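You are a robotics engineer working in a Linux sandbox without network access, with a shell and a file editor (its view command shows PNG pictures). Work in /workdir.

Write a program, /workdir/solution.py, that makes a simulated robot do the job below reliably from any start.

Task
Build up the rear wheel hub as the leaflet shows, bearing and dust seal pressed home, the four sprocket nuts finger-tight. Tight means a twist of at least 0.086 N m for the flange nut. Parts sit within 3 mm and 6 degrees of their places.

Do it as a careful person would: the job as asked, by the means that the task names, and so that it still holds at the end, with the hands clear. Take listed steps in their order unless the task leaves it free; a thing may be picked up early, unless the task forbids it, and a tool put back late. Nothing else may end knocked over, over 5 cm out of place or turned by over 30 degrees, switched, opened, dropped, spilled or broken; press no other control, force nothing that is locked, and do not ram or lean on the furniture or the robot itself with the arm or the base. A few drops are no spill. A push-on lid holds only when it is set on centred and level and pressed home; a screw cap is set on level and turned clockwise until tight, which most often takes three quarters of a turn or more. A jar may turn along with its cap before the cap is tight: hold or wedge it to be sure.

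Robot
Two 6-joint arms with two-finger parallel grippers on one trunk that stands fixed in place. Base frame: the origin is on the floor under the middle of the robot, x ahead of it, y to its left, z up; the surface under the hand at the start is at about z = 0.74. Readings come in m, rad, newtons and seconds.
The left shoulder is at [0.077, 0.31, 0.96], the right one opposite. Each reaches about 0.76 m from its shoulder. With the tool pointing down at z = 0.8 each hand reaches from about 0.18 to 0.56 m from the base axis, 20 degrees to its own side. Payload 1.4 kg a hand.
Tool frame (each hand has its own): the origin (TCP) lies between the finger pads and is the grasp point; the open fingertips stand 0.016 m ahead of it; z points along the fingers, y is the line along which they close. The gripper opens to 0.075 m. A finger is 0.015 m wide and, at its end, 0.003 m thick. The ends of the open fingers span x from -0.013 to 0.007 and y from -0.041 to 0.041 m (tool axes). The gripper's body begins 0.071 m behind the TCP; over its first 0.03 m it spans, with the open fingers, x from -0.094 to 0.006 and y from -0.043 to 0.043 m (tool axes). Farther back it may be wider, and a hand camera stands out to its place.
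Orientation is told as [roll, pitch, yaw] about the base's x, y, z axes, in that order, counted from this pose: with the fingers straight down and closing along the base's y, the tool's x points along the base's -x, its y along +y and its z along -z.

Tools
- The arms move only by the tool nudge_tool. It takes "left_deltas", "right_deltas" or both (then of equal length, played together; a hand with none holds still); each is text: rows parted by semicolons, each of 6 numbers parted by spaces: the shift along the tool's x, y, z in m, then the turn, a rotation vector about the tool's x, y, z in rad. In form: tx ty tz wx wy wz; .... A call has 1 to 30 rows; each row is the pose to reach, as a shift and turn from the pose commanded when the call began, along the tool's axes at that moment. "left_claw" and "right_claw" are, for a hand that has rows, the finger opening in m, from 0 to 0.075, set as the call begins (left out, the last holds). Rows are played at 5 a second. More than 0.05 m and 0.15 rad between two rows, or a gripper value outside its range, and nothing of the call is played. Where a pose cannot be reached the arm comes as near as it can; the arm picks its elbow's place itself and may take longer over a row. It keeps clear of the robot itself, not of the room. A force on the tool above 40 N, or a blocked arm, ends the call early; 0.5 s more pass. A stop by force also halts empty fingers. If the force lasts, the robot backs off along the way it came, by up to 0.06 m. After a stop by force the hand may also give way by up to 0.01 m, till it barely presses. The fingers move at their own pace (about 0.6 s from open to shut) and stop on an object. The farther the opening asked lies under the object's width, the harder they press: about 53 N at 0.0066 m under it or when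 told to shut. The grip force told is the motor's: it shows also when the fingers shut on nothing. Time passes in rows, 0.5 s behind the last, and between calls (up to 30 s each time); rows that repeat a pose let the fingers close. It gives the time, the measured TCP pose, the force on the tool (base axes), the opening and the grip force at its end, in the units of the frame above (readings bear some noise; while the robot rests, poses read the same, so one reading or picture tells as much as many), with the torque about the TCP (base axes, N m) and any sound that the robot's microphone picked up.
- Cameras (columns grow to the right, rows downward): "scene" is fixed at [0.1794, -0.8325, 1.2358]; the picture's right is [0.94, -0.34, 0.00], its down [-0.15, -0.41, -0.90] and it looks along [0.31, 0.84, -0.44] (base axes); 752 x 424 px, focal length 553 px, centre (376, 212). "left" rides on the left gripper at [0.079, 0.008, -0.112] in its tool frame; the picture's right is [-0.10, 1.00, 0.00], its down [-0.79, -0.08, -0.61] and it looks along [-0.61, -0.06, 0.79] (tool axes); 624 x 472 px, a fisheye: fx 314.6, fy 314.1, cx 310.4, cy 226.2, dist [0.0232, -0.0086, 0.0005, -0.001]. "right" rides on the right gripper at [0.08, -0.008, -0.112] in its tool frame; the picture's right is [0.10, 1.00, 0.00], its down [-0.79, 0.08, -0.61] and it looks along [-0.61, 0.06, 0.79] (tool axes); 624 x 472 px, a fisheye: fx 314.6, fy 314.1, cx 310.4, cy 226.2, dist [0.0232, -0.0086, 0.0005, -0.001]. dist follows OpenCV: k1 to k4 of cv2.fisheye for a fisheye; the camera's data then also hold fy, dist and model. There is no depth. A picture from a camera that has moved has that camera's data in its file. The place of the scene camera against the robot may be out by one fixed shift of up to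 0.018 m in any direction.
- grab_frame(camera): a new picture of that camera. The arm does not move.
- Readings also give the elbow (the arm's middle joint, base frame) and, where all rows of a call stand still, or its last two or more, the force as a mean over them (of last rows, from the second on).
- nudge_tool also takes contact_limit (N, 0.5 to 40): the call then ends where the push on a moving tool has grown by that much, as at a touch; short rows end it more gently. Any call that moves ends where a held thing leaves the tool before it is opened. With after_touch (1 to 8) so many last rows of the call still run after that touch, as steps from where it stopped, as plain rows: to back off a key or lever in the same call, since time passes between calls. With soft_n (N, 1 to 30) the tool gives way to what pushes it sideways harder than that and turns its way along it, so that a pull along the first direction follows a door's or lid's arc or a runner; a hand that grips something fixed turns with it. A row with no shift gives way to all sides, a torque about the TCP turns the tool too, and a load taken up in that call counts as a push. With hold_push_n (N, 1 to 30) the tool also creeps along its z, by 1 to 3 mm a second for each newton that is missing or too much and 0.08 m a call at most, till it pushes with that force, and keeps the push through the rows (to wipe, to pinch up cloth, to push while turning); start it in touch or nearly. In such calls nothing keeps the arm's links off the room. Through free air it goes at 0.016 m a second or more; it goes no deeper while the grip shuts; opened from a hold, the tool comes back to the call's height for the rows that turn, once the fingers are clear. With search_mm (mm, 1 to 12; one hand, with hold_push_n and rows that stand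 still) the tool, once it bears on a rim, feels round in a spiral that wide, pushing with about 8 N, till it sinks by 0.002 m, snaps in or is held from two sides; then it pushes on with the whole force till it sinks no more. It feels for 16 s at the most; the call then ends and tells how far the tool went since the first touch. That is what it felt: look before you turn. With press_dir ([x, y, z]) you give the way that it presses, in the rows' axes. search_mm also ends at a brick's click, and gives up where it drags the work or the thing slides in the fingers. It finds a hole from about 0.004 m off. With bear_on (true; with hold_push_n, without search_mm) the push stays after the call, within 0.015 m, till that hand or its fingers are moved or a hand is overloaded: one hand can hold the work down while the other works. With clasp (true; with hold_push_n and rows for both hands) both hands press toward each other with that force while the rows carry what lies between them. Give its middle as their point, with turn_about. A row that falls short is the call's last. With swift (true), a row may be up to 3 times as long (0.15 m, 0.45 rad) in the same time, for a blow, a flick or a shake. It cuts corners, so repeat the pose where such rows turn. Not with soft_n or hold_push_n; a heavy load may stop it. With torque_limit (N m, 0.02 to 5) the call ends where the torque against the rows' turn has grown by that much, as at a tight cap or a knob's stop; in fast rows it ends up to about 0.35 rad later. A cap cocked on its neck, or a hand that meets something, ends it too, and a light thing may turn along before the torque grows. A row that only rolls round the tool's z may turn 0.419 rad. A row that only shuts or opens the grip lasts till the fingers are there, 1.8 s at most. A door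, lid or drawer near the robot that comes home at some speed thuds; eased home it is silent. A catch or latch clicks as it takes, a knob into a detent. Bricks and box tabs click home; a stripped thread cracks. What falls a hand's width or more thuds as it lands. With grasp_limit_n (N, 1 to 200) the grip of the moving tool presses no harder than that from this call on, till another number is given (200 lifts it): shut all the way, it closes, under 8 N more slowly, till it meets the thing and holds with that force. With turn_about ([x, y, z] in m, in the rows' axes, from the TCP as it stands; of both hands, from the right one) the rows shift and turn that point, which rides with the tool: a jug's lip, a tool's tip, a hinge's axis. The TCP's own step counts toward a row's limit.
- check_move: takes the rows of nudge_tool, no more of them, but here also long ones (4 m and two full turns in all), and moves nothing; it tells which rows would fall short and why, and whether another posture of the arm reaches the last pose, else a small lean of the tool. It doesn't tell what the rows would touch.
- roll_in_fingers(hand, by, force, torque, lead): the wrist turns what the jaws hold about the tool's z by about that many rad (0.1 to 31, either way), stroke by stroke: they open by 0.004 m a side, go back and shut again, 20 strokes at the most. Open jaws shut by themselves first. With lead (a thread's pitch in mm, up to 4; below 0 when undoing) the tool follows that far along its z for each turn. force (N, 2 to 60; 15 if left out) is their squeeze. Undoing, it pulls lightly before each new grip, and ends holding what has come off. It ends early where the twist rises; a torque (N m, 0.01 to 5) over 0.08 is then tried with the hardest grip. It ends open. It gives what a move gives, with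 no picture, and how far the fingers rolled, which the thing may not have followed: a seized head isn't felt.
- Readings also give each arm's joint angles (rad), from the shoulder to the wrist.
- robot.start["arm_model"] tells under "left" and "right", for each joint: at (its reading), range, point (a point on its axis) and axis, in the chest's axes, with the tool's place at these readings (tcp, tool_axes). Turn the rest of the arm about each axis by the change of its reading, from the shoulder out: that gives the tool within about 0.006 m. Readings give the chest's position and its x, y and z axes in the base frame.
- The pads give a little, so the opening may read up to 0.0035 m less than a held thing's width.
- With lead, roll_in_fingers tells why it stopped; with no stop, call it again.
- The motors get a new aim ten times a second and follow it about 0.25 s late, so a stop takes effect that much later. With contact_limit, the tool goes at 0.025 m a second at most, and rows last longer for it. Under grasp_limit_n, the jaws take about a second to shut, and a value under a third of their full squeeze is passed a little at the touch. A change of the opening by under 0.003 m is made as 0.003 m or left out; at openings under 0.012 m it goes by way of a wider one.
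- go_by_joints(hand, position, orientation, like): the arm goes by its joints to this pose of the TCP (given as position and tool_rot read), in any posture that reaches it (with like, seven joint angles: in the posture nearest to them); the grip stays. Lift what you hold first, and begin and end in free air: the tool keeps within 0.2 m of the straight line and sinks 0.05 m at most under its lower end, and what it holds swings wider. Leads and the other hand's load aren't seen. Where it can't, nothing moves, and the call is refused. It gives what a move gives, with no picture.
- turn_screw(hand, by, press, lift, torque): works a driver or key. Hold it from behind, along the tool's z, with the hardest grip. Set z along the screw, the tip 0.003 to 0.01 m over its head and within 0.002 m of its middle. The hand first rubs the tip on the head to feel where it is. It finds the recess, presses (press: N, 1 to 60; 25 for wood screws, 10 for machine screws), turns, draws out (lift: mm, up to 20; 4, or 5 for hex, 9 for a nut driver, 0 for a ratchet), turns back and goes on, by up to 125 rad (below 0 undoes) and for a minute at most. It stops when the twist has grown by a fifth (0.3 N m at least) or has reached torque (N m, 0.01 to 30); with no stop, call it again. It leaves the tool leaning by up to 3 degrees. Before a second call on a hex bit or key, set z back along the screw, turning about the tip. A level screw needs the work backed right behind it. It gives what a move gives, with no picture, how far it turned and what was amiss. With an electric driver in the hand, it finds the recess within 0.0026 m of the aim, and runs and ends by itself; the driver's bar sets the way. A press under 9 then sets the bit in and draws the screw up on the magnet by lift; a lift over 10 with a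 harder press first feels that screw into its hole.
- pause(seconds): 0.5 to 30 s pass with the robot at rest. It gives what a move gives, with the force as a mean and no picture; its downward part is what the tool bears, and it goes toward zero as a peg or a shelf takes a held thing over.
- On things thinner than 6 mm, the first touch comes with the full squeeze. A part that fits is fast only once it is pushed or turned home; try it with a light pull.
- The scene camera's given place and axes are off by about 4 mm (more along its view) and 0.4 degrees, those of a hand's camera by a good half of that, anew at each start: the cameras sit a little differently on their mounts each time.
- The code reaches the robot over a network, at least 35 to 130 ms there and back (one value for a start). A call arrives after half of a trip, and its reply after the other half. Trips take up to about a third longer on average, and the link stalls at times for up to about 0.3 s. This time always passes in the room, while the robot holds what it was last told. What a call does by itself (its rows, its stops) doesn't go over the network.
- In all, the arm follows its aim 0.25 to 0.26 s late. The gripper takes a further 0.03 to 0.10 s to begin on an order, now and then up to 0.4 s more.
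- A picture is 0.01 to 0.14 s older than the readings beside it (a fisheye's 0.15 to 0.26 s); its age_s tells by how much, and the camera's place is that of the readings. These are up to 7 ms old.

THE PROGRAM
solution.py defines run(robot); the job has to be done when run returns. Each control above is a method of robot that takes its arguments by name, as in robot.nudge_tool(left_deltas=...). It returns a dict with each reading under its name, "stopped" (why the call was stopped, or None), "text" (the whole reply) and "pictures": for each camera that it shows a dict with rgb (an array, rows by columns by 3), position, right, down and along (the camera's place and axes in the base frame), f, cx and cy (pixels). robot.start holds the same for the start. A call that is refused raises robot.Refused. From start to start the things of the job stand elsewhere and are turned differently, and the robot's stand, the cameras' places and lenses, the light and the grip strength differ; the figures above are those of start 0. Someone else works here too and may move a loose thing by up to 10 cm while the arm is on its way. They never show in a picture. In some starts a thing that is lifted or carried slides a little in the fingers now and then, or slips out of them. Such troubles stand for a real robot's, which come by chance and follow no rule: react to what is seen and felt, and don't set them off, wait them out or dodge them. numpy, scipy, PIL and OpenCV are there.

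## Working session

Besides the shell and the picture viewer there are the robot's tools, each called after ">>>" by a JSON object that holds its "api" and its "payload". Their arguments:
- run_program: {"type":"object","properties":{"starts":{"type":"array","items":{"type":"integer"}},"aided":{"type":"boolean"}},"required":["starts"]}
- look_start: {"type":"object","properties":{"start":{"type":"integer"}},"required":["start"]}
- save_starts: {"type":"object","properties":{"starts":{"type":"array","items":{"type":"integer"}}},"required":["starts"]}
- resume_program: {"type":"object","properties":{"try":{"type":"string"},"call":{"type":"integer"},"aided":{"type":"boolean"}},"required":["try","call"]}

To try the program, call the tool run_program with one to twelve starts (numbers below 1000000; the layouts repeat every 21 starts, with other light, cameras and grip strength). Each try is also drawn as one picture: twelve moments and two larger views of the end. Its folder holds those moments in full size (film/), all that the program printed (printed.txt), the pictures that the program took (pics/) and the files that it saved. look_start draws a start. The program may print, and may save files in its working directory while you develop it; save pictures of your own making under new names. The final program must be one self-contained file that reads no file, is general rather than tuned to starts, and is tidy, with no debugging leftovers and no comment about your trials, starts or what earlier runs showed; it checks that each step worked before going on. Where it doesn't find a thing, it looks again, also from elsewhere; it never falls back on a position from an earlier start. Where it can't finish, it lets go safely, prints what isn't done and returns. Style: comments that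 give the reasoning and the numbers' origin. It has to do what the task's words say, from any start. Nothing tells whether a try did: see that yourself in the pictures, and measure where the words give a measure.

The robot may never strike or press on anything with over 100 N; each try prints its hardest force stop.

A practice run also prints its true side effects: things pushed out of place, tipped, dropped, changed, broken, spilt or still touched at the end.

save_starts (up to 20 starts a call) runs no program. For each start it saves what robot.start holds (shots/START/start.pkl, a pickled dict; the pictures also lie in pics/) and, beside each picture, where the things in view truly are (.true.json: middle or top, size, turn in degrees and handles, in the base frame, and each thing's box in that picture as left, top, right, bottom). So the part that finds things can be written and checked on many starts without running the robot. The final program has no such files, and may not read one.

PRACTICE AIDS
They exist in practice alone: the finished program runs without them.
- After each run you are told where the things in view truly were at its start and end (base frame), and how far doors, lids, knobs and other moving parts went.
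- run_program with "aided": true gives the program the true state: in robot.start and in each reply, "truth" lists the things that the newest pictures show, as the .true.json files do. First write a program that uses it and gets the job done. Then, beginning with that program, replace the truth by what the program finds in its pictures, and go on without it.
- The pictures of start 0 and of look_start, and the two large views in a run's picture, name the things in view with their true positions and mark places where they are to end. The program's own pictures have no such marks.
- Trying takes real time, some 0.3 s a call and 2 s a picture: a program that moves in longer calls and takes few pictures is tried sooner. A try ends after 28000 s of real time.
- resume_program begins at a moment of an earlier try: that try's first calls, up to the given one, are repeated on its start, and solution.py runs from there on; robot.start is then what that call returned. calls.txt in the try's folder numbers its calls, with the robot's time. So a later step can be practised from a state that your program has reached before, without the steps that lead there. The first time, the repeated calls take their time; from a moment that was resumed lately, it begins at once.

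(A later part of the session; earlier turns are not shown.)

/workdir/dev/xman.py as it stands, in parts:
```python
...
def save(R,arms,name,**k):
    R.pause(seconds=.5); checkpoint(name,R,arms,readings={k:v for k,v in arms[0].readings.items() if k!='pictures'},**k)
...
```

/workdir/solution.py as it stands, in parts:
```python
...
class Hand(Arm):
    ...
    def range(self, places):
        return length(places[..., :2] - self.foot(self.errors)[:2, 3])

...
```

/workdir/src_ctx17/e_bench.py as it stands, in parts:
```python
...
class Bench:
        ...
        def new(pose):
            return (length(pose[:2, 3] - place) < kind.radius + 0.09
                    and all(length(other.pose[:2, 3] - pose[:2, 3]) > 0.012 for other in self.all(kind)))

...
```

>>> {"api": "run_program", "payload": {"starts": [284,285,286,287,288,289,290,291,292]}}

```text
start 284: the program ran to its end; ended at 1998 s after 972 calls; force stops 0; side effects: none; picture: runs/080_start284/film.png
truly, at the start (base frame, m): rear wheel hub middle [0.508, -0.08, 0.771], turned -90.0 degrees; black distance tube middle [0.4, -0.163, 0.757], turned 32.0 degrees; rubber damper middle [0.52, 0.056, 0.751], turned -167.0 degrees; rubber damper middle [0.408, 0.14, 0.751], turned 155.0 degrees; rubber damper middle [0.338, -0.02, 0.751], turned 149.0 degrees; rubber damper middle [0.647, 0.271, 0.751], turned 32.0 degrees; sprocket carrier middle [0.381, -0.263, 0.761], turned 93.0 degrees; chain sprocket middle [0.603, -0.275, 0.752], turned -70.0 degrees; silver axle collar middle [0.422, 0.035, 0.751], turned 16.0 degrees; wheel bearing middle [0.494, 0.135, 0.746], turned 3.0 degrees; green dust seal middle [0.595, 0.187, 0.744], turned 48.0 degrees; flange nut middle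 [0.361, -0.389, 0.746], turned -169.0 degrees; flange nut middle [0.407, -0.086, 0.746], turned -38.0 degrees; flange nut middle [0.446, -0.455, 0.746], turned -176.0 degrees; flange nut middle [0.566, -0.562, 0.746], turned 31.0 degrees
truly, at the end (base frame, m): rear wheel hub middle [0.377, -0.057, 0.771], turned -92.0 degrees; sprocket carrier middle [0.375, -0.057, 0.806], turned 88.0 degrees; chain sprocket middle [0.375, -0.058, 0.813], turned -92.0 degrees; silver axle collar middle [0.375, -0.058, 0.826], turned -1.0 degrees; green dust seal middle [0.375, -0.057, 0.819], turned -27.0 degrees; flange nut middle [0.408, -0.027, 0.822], turned -65.0 degrees; flange nut middle [0.345, -0.024, 0.822], turned 63.0 degrees; flange nut middle [0.342, -0.088, 0.822], turned -64.0 degrees; flange nut middle [0.406, -0.091, 0.822], turned 107.0 degrees
Done: finding the parts
Setback: the nut has to be taken another way
Done: drawing the hub near
Done: distance tube
Done: bearing
Done: damper 1
Done: damper 2
Done: damper 3
Done: damper 4
Done: carrier
Done: sprocket
Done: nut 1
Done: nut 2
Done: nut 3
Done: nut 4
Done: dust seal
Done: bearing still fast
Done: collar
Done: bearing fast at the end
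The hub is built up.

start 285: the program ran to its end; ended at 1916 s after 935 calls; force stops 0; side effects: none; picture: runs/080_start285/film.png
truly, at the start (base frame, m): rear wheel hub middle [0.515, -0.136, 0.771], turned 0.0 degrees; black distance tube middle [0.495, 0.17, 0.757], turned -121.0 degrees; rubber damper middle [0.504, 0.047, 0.751], turned -16.0 degrees; rubber damper middle [0.345, 0.073, 0.751], turned 144.0 degrees; rubber damper middle [0.36, -0.046, 0.751], turned -76.0 degrees; rubber damper middle [0.603, 0.21, 0.751], turned 172.0 degrees; sprocket carrier middle [0.437, -0.292, 0.761], turned -92.0 degrees; chain sprocket middle [0.607, -0.327, 0.752], turned -75.0 degrees; silver axle collar middle [0.444, 0.086, 0.751], turned -162.0 degrees; wheel bearing middle [0.587, -0.003, 0.746], turned 175.0 degrees; green dust seal middle [0.487, 0.295, 0.744], turned -102.0 degrees; flange nut middle [0.4, -0.146, 0.746], turned 159.0 degrees; flange nut middle [0.484, -0.414, 0.746], turned 128.0 degrees; flange nut middle [0.423, -0.396, 0.746], turned -158.0 degrees; flange nut middle [0.365, -0.434, 0.746], turned 149.0 degrees
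truly, at the end (base frame, m): rear wheel hub middle [0.385, -0.035, 0.771], turned 1.0 degrees; sprocket carrier middle [0.384, -0.035, 0.806], turned -91.0 degrees; chain sprocket middle [0.385, -0.036, 0.813], turned -91.0 degrees; silver axle collar middle [0.384, -0.035, 0.826], turned 108.0 degrees; green dust seal middle [0.384, -0.035, 0.819], turned 160.0 degrees; flange nut middle [0.416, -0.067, 0.822], turned 169.0 degrees; flange nut middle [0.352, -0.067, 0.822], turned -120.0 degrees; flange nut middle [0.416, -0.004, 0.822], turned -61.0 degrees; flange nut middle [0.353, -0.003, 0.822], turned -115.0 degrees
Done: finding the parts
Done: drawing the hub near
Done: distance tube
Done: bearing
Done: damper 1
Done: damper 2
Done: damper 3
Done: damper 4
Done: carrier
Done: sprocket
Done: nut 1
Done: nut 2
Done: nut 3
Done: nut 4
Done: dust seal
Done: bearing still fast
Done: collar
Done: bearing fast at the end
The hub is built up.

start 286: the program ran to its end; ended at 2364 s after 1189 calls; force stops 0; side effects: none; picture: runs/080_start286/film.png
truly, at the start (base frame, m): rear wheel hub middle [0.671, 0.026, 0.771], turned -178.0 degrees; black distance tube middle [0.447, 0.062, 0.757], turned -25.0 degrees; rubber damper middle [0.539, 0.187, 0.751], turned -172.0 degrees; rubber damper middle [0.477, 0.268, 0.751], turned -82.0 degrees; rubber damper middle [0.693, 0.194, 0.751], turned 100.0 degrees; rubber damper middle [0.756, 0.315, 0.751], turned -160.0 degrees; sprocket carrier middle [0.525, -0.174, 0.761], turned -87.0 degrees; chain sprocket middle [0.703, -0.175, 0.752], turned -70.0 degrees; silver axle collar middle [0.615, 0.317, 0.751], turned 51.0 degrees; wheel bearing middle [0.448, 0.116, 0.746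], turned 55.0 degrees; green dust seal middle [0.498, 0.009, 0.744], turned 0.0 degrees; flange nut middle [0.459, -0.065, 0.746], turned -103.0 degrees; flange nut middle [0.455, -0.309, 0.746], turned 27.0 degrees; flange nut middle [0.498, -0.077, 0.746], turned -84.0 degrees; flange nut middle [0.525, -0.32, 0.746], turned -148.0 degrees
truly, at the end (base frame, m): rear wheel hub middle [0.467, -0.196, 0.771], turned -173.0 degrees; sprocket carrier middle [0.465, -0.196, 0.806], turned -84.0 degrees; chain sprocket middle [0.466, -0.196, 0.813], turned 97.0 degrees; silver axle collar middle [0.465, -0.196, 0.826], turned -3.0 degrees; green dust seal middle [0.465, -0.196, 0.819], turned -88.0 degrees; flange nut middle [0.43, -0.168, 0.822], turned -79.0 degrees; flange nut middle [0.501, -0.224, 0.822], turned 149.0 degrees; flange nut middle [0.437, -0.231, 0.822], turned -30.0 degrees; flange nut middle [0.493, -0.161, 0.822], turned -83.0 degrees
Done: finding the parts
Done: drawing the hub near
Done: distance tube
Done: bearing
Done: damper 1
Done: damper 2
Setback: the damper slipped out of the fingers
Setback: the grip on the damper is 35.2 mm wide
Done: damper 3
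Done: damper 4
Done: carrier
Setback: the sprocket slipped out of the fingers
Setback: the sprocket slipped out of the fingers
Done: sprocket
Done: nut 1
Done: nut 2
Done: nut 3
Done: nut 4
Done: dust seal
Done: bearing still fast
Done: collar
Done: bearing fast at the end
The hub is built up.

start 287: the program ran to its end; ended at 1982 s after 976 calls; force stops 0; side effects: none; picture: runs/080_start287/film.png
truly, at the start (base frame, m): rear wheel hub middle [0.437, -0.022, 0.771], turned 85.0 degrees; black distance tube middle [0.658, -0.04, 0.757], turned 81.0 degrees; rubber damper middle [0.589, -0.012, 0.751], turned -77.0 degrees; rubber damper middle [0.363, 0.117, 0.751], turned 66.0 degrees; rubber damper middle [0.661, 0.222, 0.751], turned 94.0 degrees; rubber damper middle [0.377, 0.248, 0.751], turned -32.0 degrees; sprocket carrier middle [0.376, -0.305, 0.761], turned -176.0 degrees; chain sprocket middle [0.603, -0.275, 0.752], turned -70.0 degrees; silver axle collar middle [0.541, 0.221, 0.751], turned -49.0 degrees; wheel bearing middle [0.605, 0.095, 0.746], turned 173.0 degrees; green dust seal middle [0.526, 0.101, 0.744], turned -96.0 degrees; flange nut middle [0.41, -0.487, 0.746], turned 126.0 degrees; flange nut middle [0.556, -0.421, 0.746], turned -23.0 degrees; flange nut middle [0.467, -0.312, 0.746], turned 56.0 degrees; flange nut middle [0.457, -0.41, 0.746], turned 3.0 degrees
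truly, at the end (base frame, m): rear wheel hub middle [0.379, -0.017, 0.771], turned 87.0 degrees; sprocket carrier middle [0.379, -0.017, 0.806], turned -94.0 degrees; chain sprocket middle [0.379, -0.017, 0.813], turned -94.0 degrees; silver axle collar middle [0.379, -0.017, 0.826], turned -83.0 degrees; green dust seal middle [0.379, -0.017, 0.819], turned -143.0 degrees; flange nut middle [0.35, 0.017, 0.822], turned -111.0 degrees; flange nut middle [0.413, 0.012, 0.822], turned 5.0 degrees; flange nut middle [0.345, -0.047, 0.822], turned 119.0 degrees; flange nut middle [0.409, -0.051, 0.822], turned 116.0 degrees
Done: finding the parts
Done: drawing the hub near
Done: distance tube
Done: bearing
Done: damper 1
Done: damper 2
Done: damper 3
Done: damper 4
Done: carrier
Done: sprocket
Done: nut 1
Done: nut 2
Done: nut 3
Done: nut 4
Done: dust seal
Done: bearing still fast
Done: collar
Done: bearing fast at the end
The hub is built up.

start 288: the program ran to its end; ended at 1937 s after 907 calls; force stops 0; side effects: none; picture: runs/080_start288/film.png
truly, at the start (base frame, m): rear wheel hub middle [0.473, -0.033, 0.771], turned 94.0 degrees; black distance tube middle [0.502, 0.078, 0.757], turned -131.0 degrees; rubber damper middle [0.337, 0.178, 0.751], turned -26.0 degrees; rubber damper middle [0.405, 0.385, 0.751], turned -45.0 degrees; rubber damper middle [0.471, 0.155, 0.751], turned 111.0 degrees; rubber damper middle [0.63, 0.334, 0.751], turned -106.0 degrees; sprocket carrier middle [0.371, -0.221, 0.761], turned -91.0 degrees; chain sprocket middle [0.553, -0.225, 0.752], turned -70.0 degrees; silver axle collar middle [0.382, 0.098, 0.751], turned 47.0 degrees; wheel bearing middle [0.528, 0.226, 0.746], turned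 11.0 degrees; green dust seal middle [0.403, 0.28, 0.744], turned -32.0 degrees; flange nut middle [0.407, -0.378, 0.746], turned -167.0 degrees; flange nut middle [0.339, -0.365, 0.746], turned -174.0 degrees; flange nut middle [0.276, -0.188, 0.746], turned -127.0 degrees; flange nut middle [0.375, -0.304, 0.746], turned 0.0 degrees
truly, at the end (base frame, m): rear wheel hub middle [0.378, -0.021, 0.771], turned 98.0 degrees; sprocket carrier middle [0.377, -0.021, 0.806], turned -83.0 degrees; chain sprocket middle [0.377, -0.021, 0.813], turned 7.0 degrees; silver axle collar middle [0.377, -0.021, 0.826], turned 39.0 degrees; green dust seal middle [0.377, -0.021, 0.819], turned -35.0 degrees; flange nut middle [0.342, 0.007, 0.822], turned -52.0 degrees; flange nut middle [0.349, -0.056, 0.822], turned -60.0 degrees; flange nut middle [0.405, 0.014, 0.822], turned -58.0 degrees; flange nut middle [0.412, -0.049, 0.822], turned 102.0 degrees
truly, parts that move: light switch rocker turns from -7 (shut) to 7 (open) degrees: 7 at the start, 7 to 7 on the way, 7 at the end
Done: finding the parts
Done: drawing the hub near
Done: distance tube
Done: bearing
Done: damper 1
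Done: damper 2
Done: damper 3
Done: damper 4
Done: carrier
Done: sprocket
Done: nut 1
Done: nut 2
Done: nut 3
Done: nut 4
Done: dust seal
Done: bearing still fast
Done: collar
Done: bearing fast at the end
The hub is built up.

start 289: the program ran to its end; ended at 2168 s after 1075 calls; force stops 0; side effects: none; picture: runs/080_start289/film.png
truly, at the start (base frame, m): rear wheel hub middle [0.425, 0.01, 0.771], turned 167.0 degrees; black distance tube middle [0.333, 0.169, 0.757], turned -63.0 degrees; rubber damper middle [0.462, 0.199, 0.751], turned -113.0 degrees; rubber damper middle [0.698, 0.246, 0.751], turned -103.0 degrees; rubber damper middle [0.593, -0.018, 0.751], turned -162.0 degrees; rubber damper middle [0.573, 0.344, 0.751], turned -156.0 degrees; sprocket carrier middle [0.433, -0.245, 0.761], turned -90.0 degrees; chain sprocket middle [0.603, -0.275, 0.752], turned -70.0 degrees; silver axle collar middle [0.556, 0.232, 0.751], turned 3.0 degrees; wheel bearing middle [0.6, -0.132, 0.746], turned 169.0 degrees; green dust seal middle [0.568, 0.079, 0.744], turned -123.0 degrees; flange nut middle [0.33, -0.29, 0.746], turned -71.0 degrees; flange nut middle [0.406, -0.119, 0.746], turned 124.0 degrees; flange nut middle [0.502, -0.104, 0.746], turned 50.0 degrees; flange nut middle [0.469, -0.419, 0.746], turned 34.0 degrees
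truly, at the end (base frame, m): rear wheel hub middle [0.367, -0.029, 0.771], turned 168.0 degrees; sprocket carrier middle [0.366, -0.029, 0.806], turned -13.0 degrees; chain sprocket middle [0.366, -0.029, 0.813], turned -103.0 degrees; silver axle collar middle [0.366, -0.029, 0.826], turned 123.0 degrees; green dust seal middle [0.366, -0.029, 0.819], turned 145.0 degrees; flange nut middle [0.39, -0.067, 0.822], turned -6.0 degrees; flange nut middle [0.404, -0.005, 0.822], turned -59.0 degrees; flange nut middle [0.328, -0.053, 0.822], turned 180.0 degrees; flange nut middle [0.342, 0.009, 0.822], turned 127.0 degrees
Done: finding the parts
Done: drawing the hub near
Done: distance tube
Setback: the bearing has to be taken another way
Done: bearing
Done: damper 1
Setback: the damper has to be taken another way
Done: damper 2
Setback: the damper has to be taken another way
Done: damper 3
Done: damper 4
Done: carrier
Done: sprocket
Done: nut 1
Done: nut 2
Done: nut 3
Done: nut 4
Done: dust seal
Done: bearing still fast
Done: collar
Done: bearing fast at the end
The hub is built up.

start 290: the program ran to its end; ended at 1951 s after 986 calls; force stops 0; side effects: none; picture: runs/080_start290/film.png
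truly, at the start (base frame, m): rear wheel hub middle [0.529, -0.029, 0.771], turned -94.0 degrees; black distance tube middle [0.352, 0.038, 0.757], turned 138.0 degrees; rubber damper middle [0.403, 0.332, 0.751], turned -169.0 degrees; rubber damper middle [0.488, 0.417, 0.751], turned 47.0 degrees; rubber damper middle [0.559, 0.128, 0.751], turned 177.0 degrees; rubber damper middle [0.455, 0.169, 0.751], turned 90.0 degrees; sprocket carrier middle [0.385, -0.195, 0.761], turned -84.0 degrees; chain sprocket middle [0.598, -0.228, 0.752], turned -73.0 degrees; silver axle collar middle [0.341, 0.1, 0.751], turned -39.0 degrees; wheel bearing middle [0.623, 0.349, 0.746], turned 123.0 degrees; green dust seal middle [0.511, 0.278, 0.744], turned 65.0 degrees; flange nut middle [0.633, -0.385, 0.746], turned 48.0 degrees; flange nut middle [0.368, -0.074, 0.746], turned -75.0 degrees; flange nut middle [0.441, -0.347, 0.746], turned -116.0 degrees; flange nut middle [0.406, -0.419, 0.746], turned -163.0 degrees
truly, at the end (base frame, m): rear wheel hub middle [0.37, -0.031, 0.771], turned -92.0 degrees; sprocket carrier middle [0.371, -0.03, 0.806], turned -92.0 degrees; chain sprocket middle [0.372, -0.029, 0.813], turned -92.0 degrees; silver axle collar middle [0.371, -0.03, 0.826], turned -127.0 degrees; green dust seal middle [0.371, -0.03, 0.819], turned 58.0 degrees; flange nut middle [0.402, -0.063, 0.822], turned 120.0 degrees; flange nut middle [0.404, 0.001, 0.822], turned 9.0 degrees; flange nut middle [0.34, 0.003, 0.822], turned 14.0 degrees; flange nut middle [0.338, -0.061, 0.822], turned -53.0 degrees
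Done: finding the parts
Done: drawing the hub near
Done: distance tube
Done: bearing
Done: damper 1
Done: damper 2
Done: damper 3
Done: damper 4
Done: carrier
Done: sprocket
Done: nut 1
Done: nut 2
Done: nut 3
Done: nut 4
Done: dust seal
Done: bearing still fast
Done: collar
Done: bearing fast at the end
The hub is built up.

start 291: the program ran to its end; ended at 2044 s after 1033 calls; force stops 0; side effects: none; picture: runs/080_start291/film.png
truly, at the start (base frame, m): rear wheel hub middle [0.574, -0.022, 0.771], turned -168.0 degrees; black distance tube middle [0.541, 0.255, 0.757], turned 76.0 degrees; rubber damper middle [0.398, -0.134, 0.751], turned -115.0 degrees; rubber damper middle [0.369, 0.049, 0.751], turned -4.0 degrees; rubber damper middle [0.507, 0.354, 0.751], turned -157.0 degrees; rubber damper middle [0.483, 0.174, 0.751], turned 23.0 degrees; sprocket carrier middle [0.395, -0.271, 0.761], turned 95.0 degrees; chain sprocket middle [0.603, -0.275, 0.752], turned -70.0 degrees; silver axle collar middle [0.357, 0.229, 0.751], turned -76.0 degrees; wheel bearing middle [0.43, -0.016, 0.746], turned 52.0 degrees; green dust seal middle [0.608, 0.161, 0.744], turned -102.0 degrees; flange nut middle [0.38, -0.403, 0.746], turned -91.0 degrees; flange nut middle [0.449, -0.439, 0.746], turned 86.0 degrees; flange nut middle [0.622, -0.493, 0.746], turned -82.0 degrees; flange nut middle [0.524, -0.501, 0.746], turned -40.0 degrees
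truly, at the end (base frame, m): rear wheel hub middle [0.363, -0.026, 0.771], turned -169.0 degrees; sprocket carrier middle [0.363, -0.027, 0.806], turned 99.0 degrees; chain sprocket middle [0.363, -0.027, 0.813], turned -81.0 degrees; silver axle collar middle [0.362, -0.027, 0.826], turned -126.0 degrees; green dust seal middle [0.363, -0.027, 0.819], turned -119.0 degrees; flange nut middle [0.389, 0.01, 0.822], turned 2.0 degrees; flange nut middle [0.337, -0.063, 0.822], turned -179.0 degrees; flange nut middle [0.399, -0.053, 0.822], turned -6.0 degrees; flange nut middle [0.326, 0.0, 0.822], turned -155.0 degrees
Done: finding the parts
Setback: the damper isn't where it was
Done: drawing the hub near
Done: distance tube
Done: bearing
Done: damper 1
Done: damper 2
Done: damper 3
Done: damper 4
Done: carrier
Done: sprocket
Done: nut 1
Done: nut 2
Done: nut 3
Done: nut 4
Done: dust seal
Done: bearing still fast
Done: collar
Done: bearing fast at the end
The hub is built up.

start 292: the program ran to its end; ended at 2260 s after 1085 calls; force stops 0; side effects: none; picture: runs/080_start292/film.png
truly, at the start (base frame, m): rear wheel hub middle [0.407, -0.015, 0.771], turned 0.0 degrees; black distance tube middle [0.483, 0.24, 0.757], turned -138.0 degrees; rubber damper middle [0.397, 0.28, 0.751], turned -27.0 degrees; rubber damper middle [0.742, 0.262, 0.751], turned 23.0 degrees; rubber damper middle [0.539, 0.121, 0.751], turned 95.0 degrees; rubber damper middle [0.543, -0.009, 0.751], turned 16.0 degrees; sprocket carrier middle [0.417, -0.23, 0.761], turned -71.0 degrees; chain sprocket middle [0.603, -0.225, 0.752], turned -70.0 degrees; silver axle collar middle [0.608, 0.148, 0.751], turned 170.0 degrees; wheel bearing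 middle [0.433, 0.13, 0.746], turned 49.0 degrees; green dust seal middle [0.652, -0.018, 0.744], turned -64.0 degrees; flange nut middle [0.407, -0.356, 0.746], turned 151.0 degrees; flange nut middle [0.471, -0.443, 0.746], turned 110.0 degrees; flange nut middle [0.591, -0.387, 0.746], turned 75.0 degrees; flange nut middle [0.405, -0.43, 0.746], turned 59.0 degrees
truly, at the end (base frame, m): rear wheel hub middle [0.388, -0.016, 0.771], turned -2.0 degrees; sprocket carrier middle [0.387, -0.016, 0.806], turned -93.0 degrees; chain sprocket middle [0.387, -0.016, 0.813], turned -93.0 degrees; silver axle collar middle [0.388, -0.016, 0.826], turned 75.0 degrees; green dust seal middle [0.387, -0.016, 0.819], turned -12.0 degrees; flange nut middle [0.357, 0.017, 0.822], turned -112.0 degrees; flange nut middle [0.354, -0.046, 0.822], turned -119.0 degrees; flange nut middle [0.417, -0.05, 0.822], turned 55.0 degrees; flange nut middle [0.421, 0.014, 0.822], turned -179.0 degrees
Done: finding the parts
Done: drawing the hub near
Done: distance tube
Done: bearing
Done: damper 1
Done: damper 2
Setback: the damper has to be taken another way
Done: damper 3
Done: damper 4
Done: carrier
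Done: sprocket
Done: nut 1
Setback: the nut isn't where it was
Done: nut 2
Done: nut 3
Done: nut 4
Done: dust seal
Done: bearing still fast
Setback: the collar doesn't go in
Done: collar
Done: bearing fast at the end
The hub is built up.
```

```bash
cd /workdir; python - <<'E'
from PIL import Image, ImageDraw
import glob
S=Image.new('RGB',(3*440,3*300))
for i,s in enumerate(range(284,293)):
    im=Image.open(sorted(glob.glob(f'runs/080_start{s}/film/*'))[-1]).convert('RGB'); w,h=im.size
    im=im.crop((int(w*.17),int(h*.2),int(w*.85),h)).resize((440,300),Image.LANCZOS); ImageDraw.Draw(im).text((4,4),str(s),fill='yellow')
    S.paste(im,(i%3*440,i//3*300))
S.save('/tmp/ends080.png')
E
cmp solution.py runs/080_start292/solution.py && cmp solution.py runs/079_start272/solution.py && echo unchanged; grep -c "truth\|LOG(\|open(\|pickle" solution.py; grep -c slipped runs/079_*/printed.txt runs/080_*/printed.txt | grep -v ":0"; cat runs/079_*/printed.txt runs/080_*/printed.txt | grep Setback | sort | uniq -c | sort -rn
```

```text
unchanged
0
runs/079_start275/printed.txt:1
runs/079_start276/printed.txt:1
runs/079_start278/printed.txt:2
runs/079_start279/printed.txt:2
runs/080_start286/printed.txt:3
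      7 Setback: the sprocket slipped out of the fingers
      5 Setback: the damper isn't where it was
      4 Setback: the damper has to be taken another way
      3 Setback: the nut has to be taken another way
      2 Setback: the nut isn't where it was
      2 Setback: the damper slipped out of the fingers
      1 Setback: the tube isn't where it was
      1 Setback: the nut doesn't go in
      1 Setback: the hub isn't where it was
      1 Setback: the grip on the damper is 35.2 mm wide
      1 Setback: the fingers don't get round the sprocket
      1 Setback: the collar doesn't go in
      1 Setback: the bearing has to be taken another way
```

View /tmp/ends080.png

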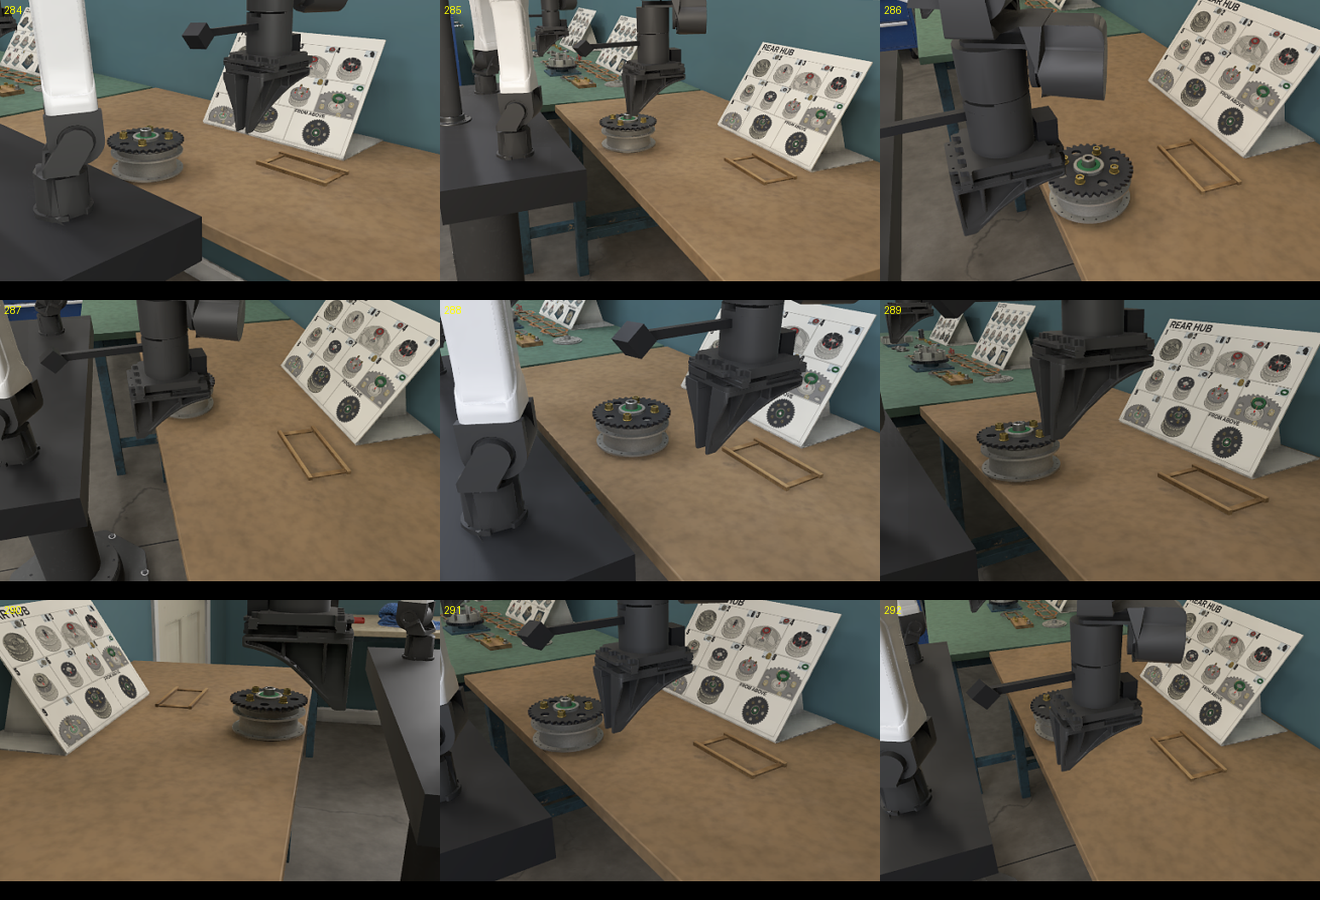

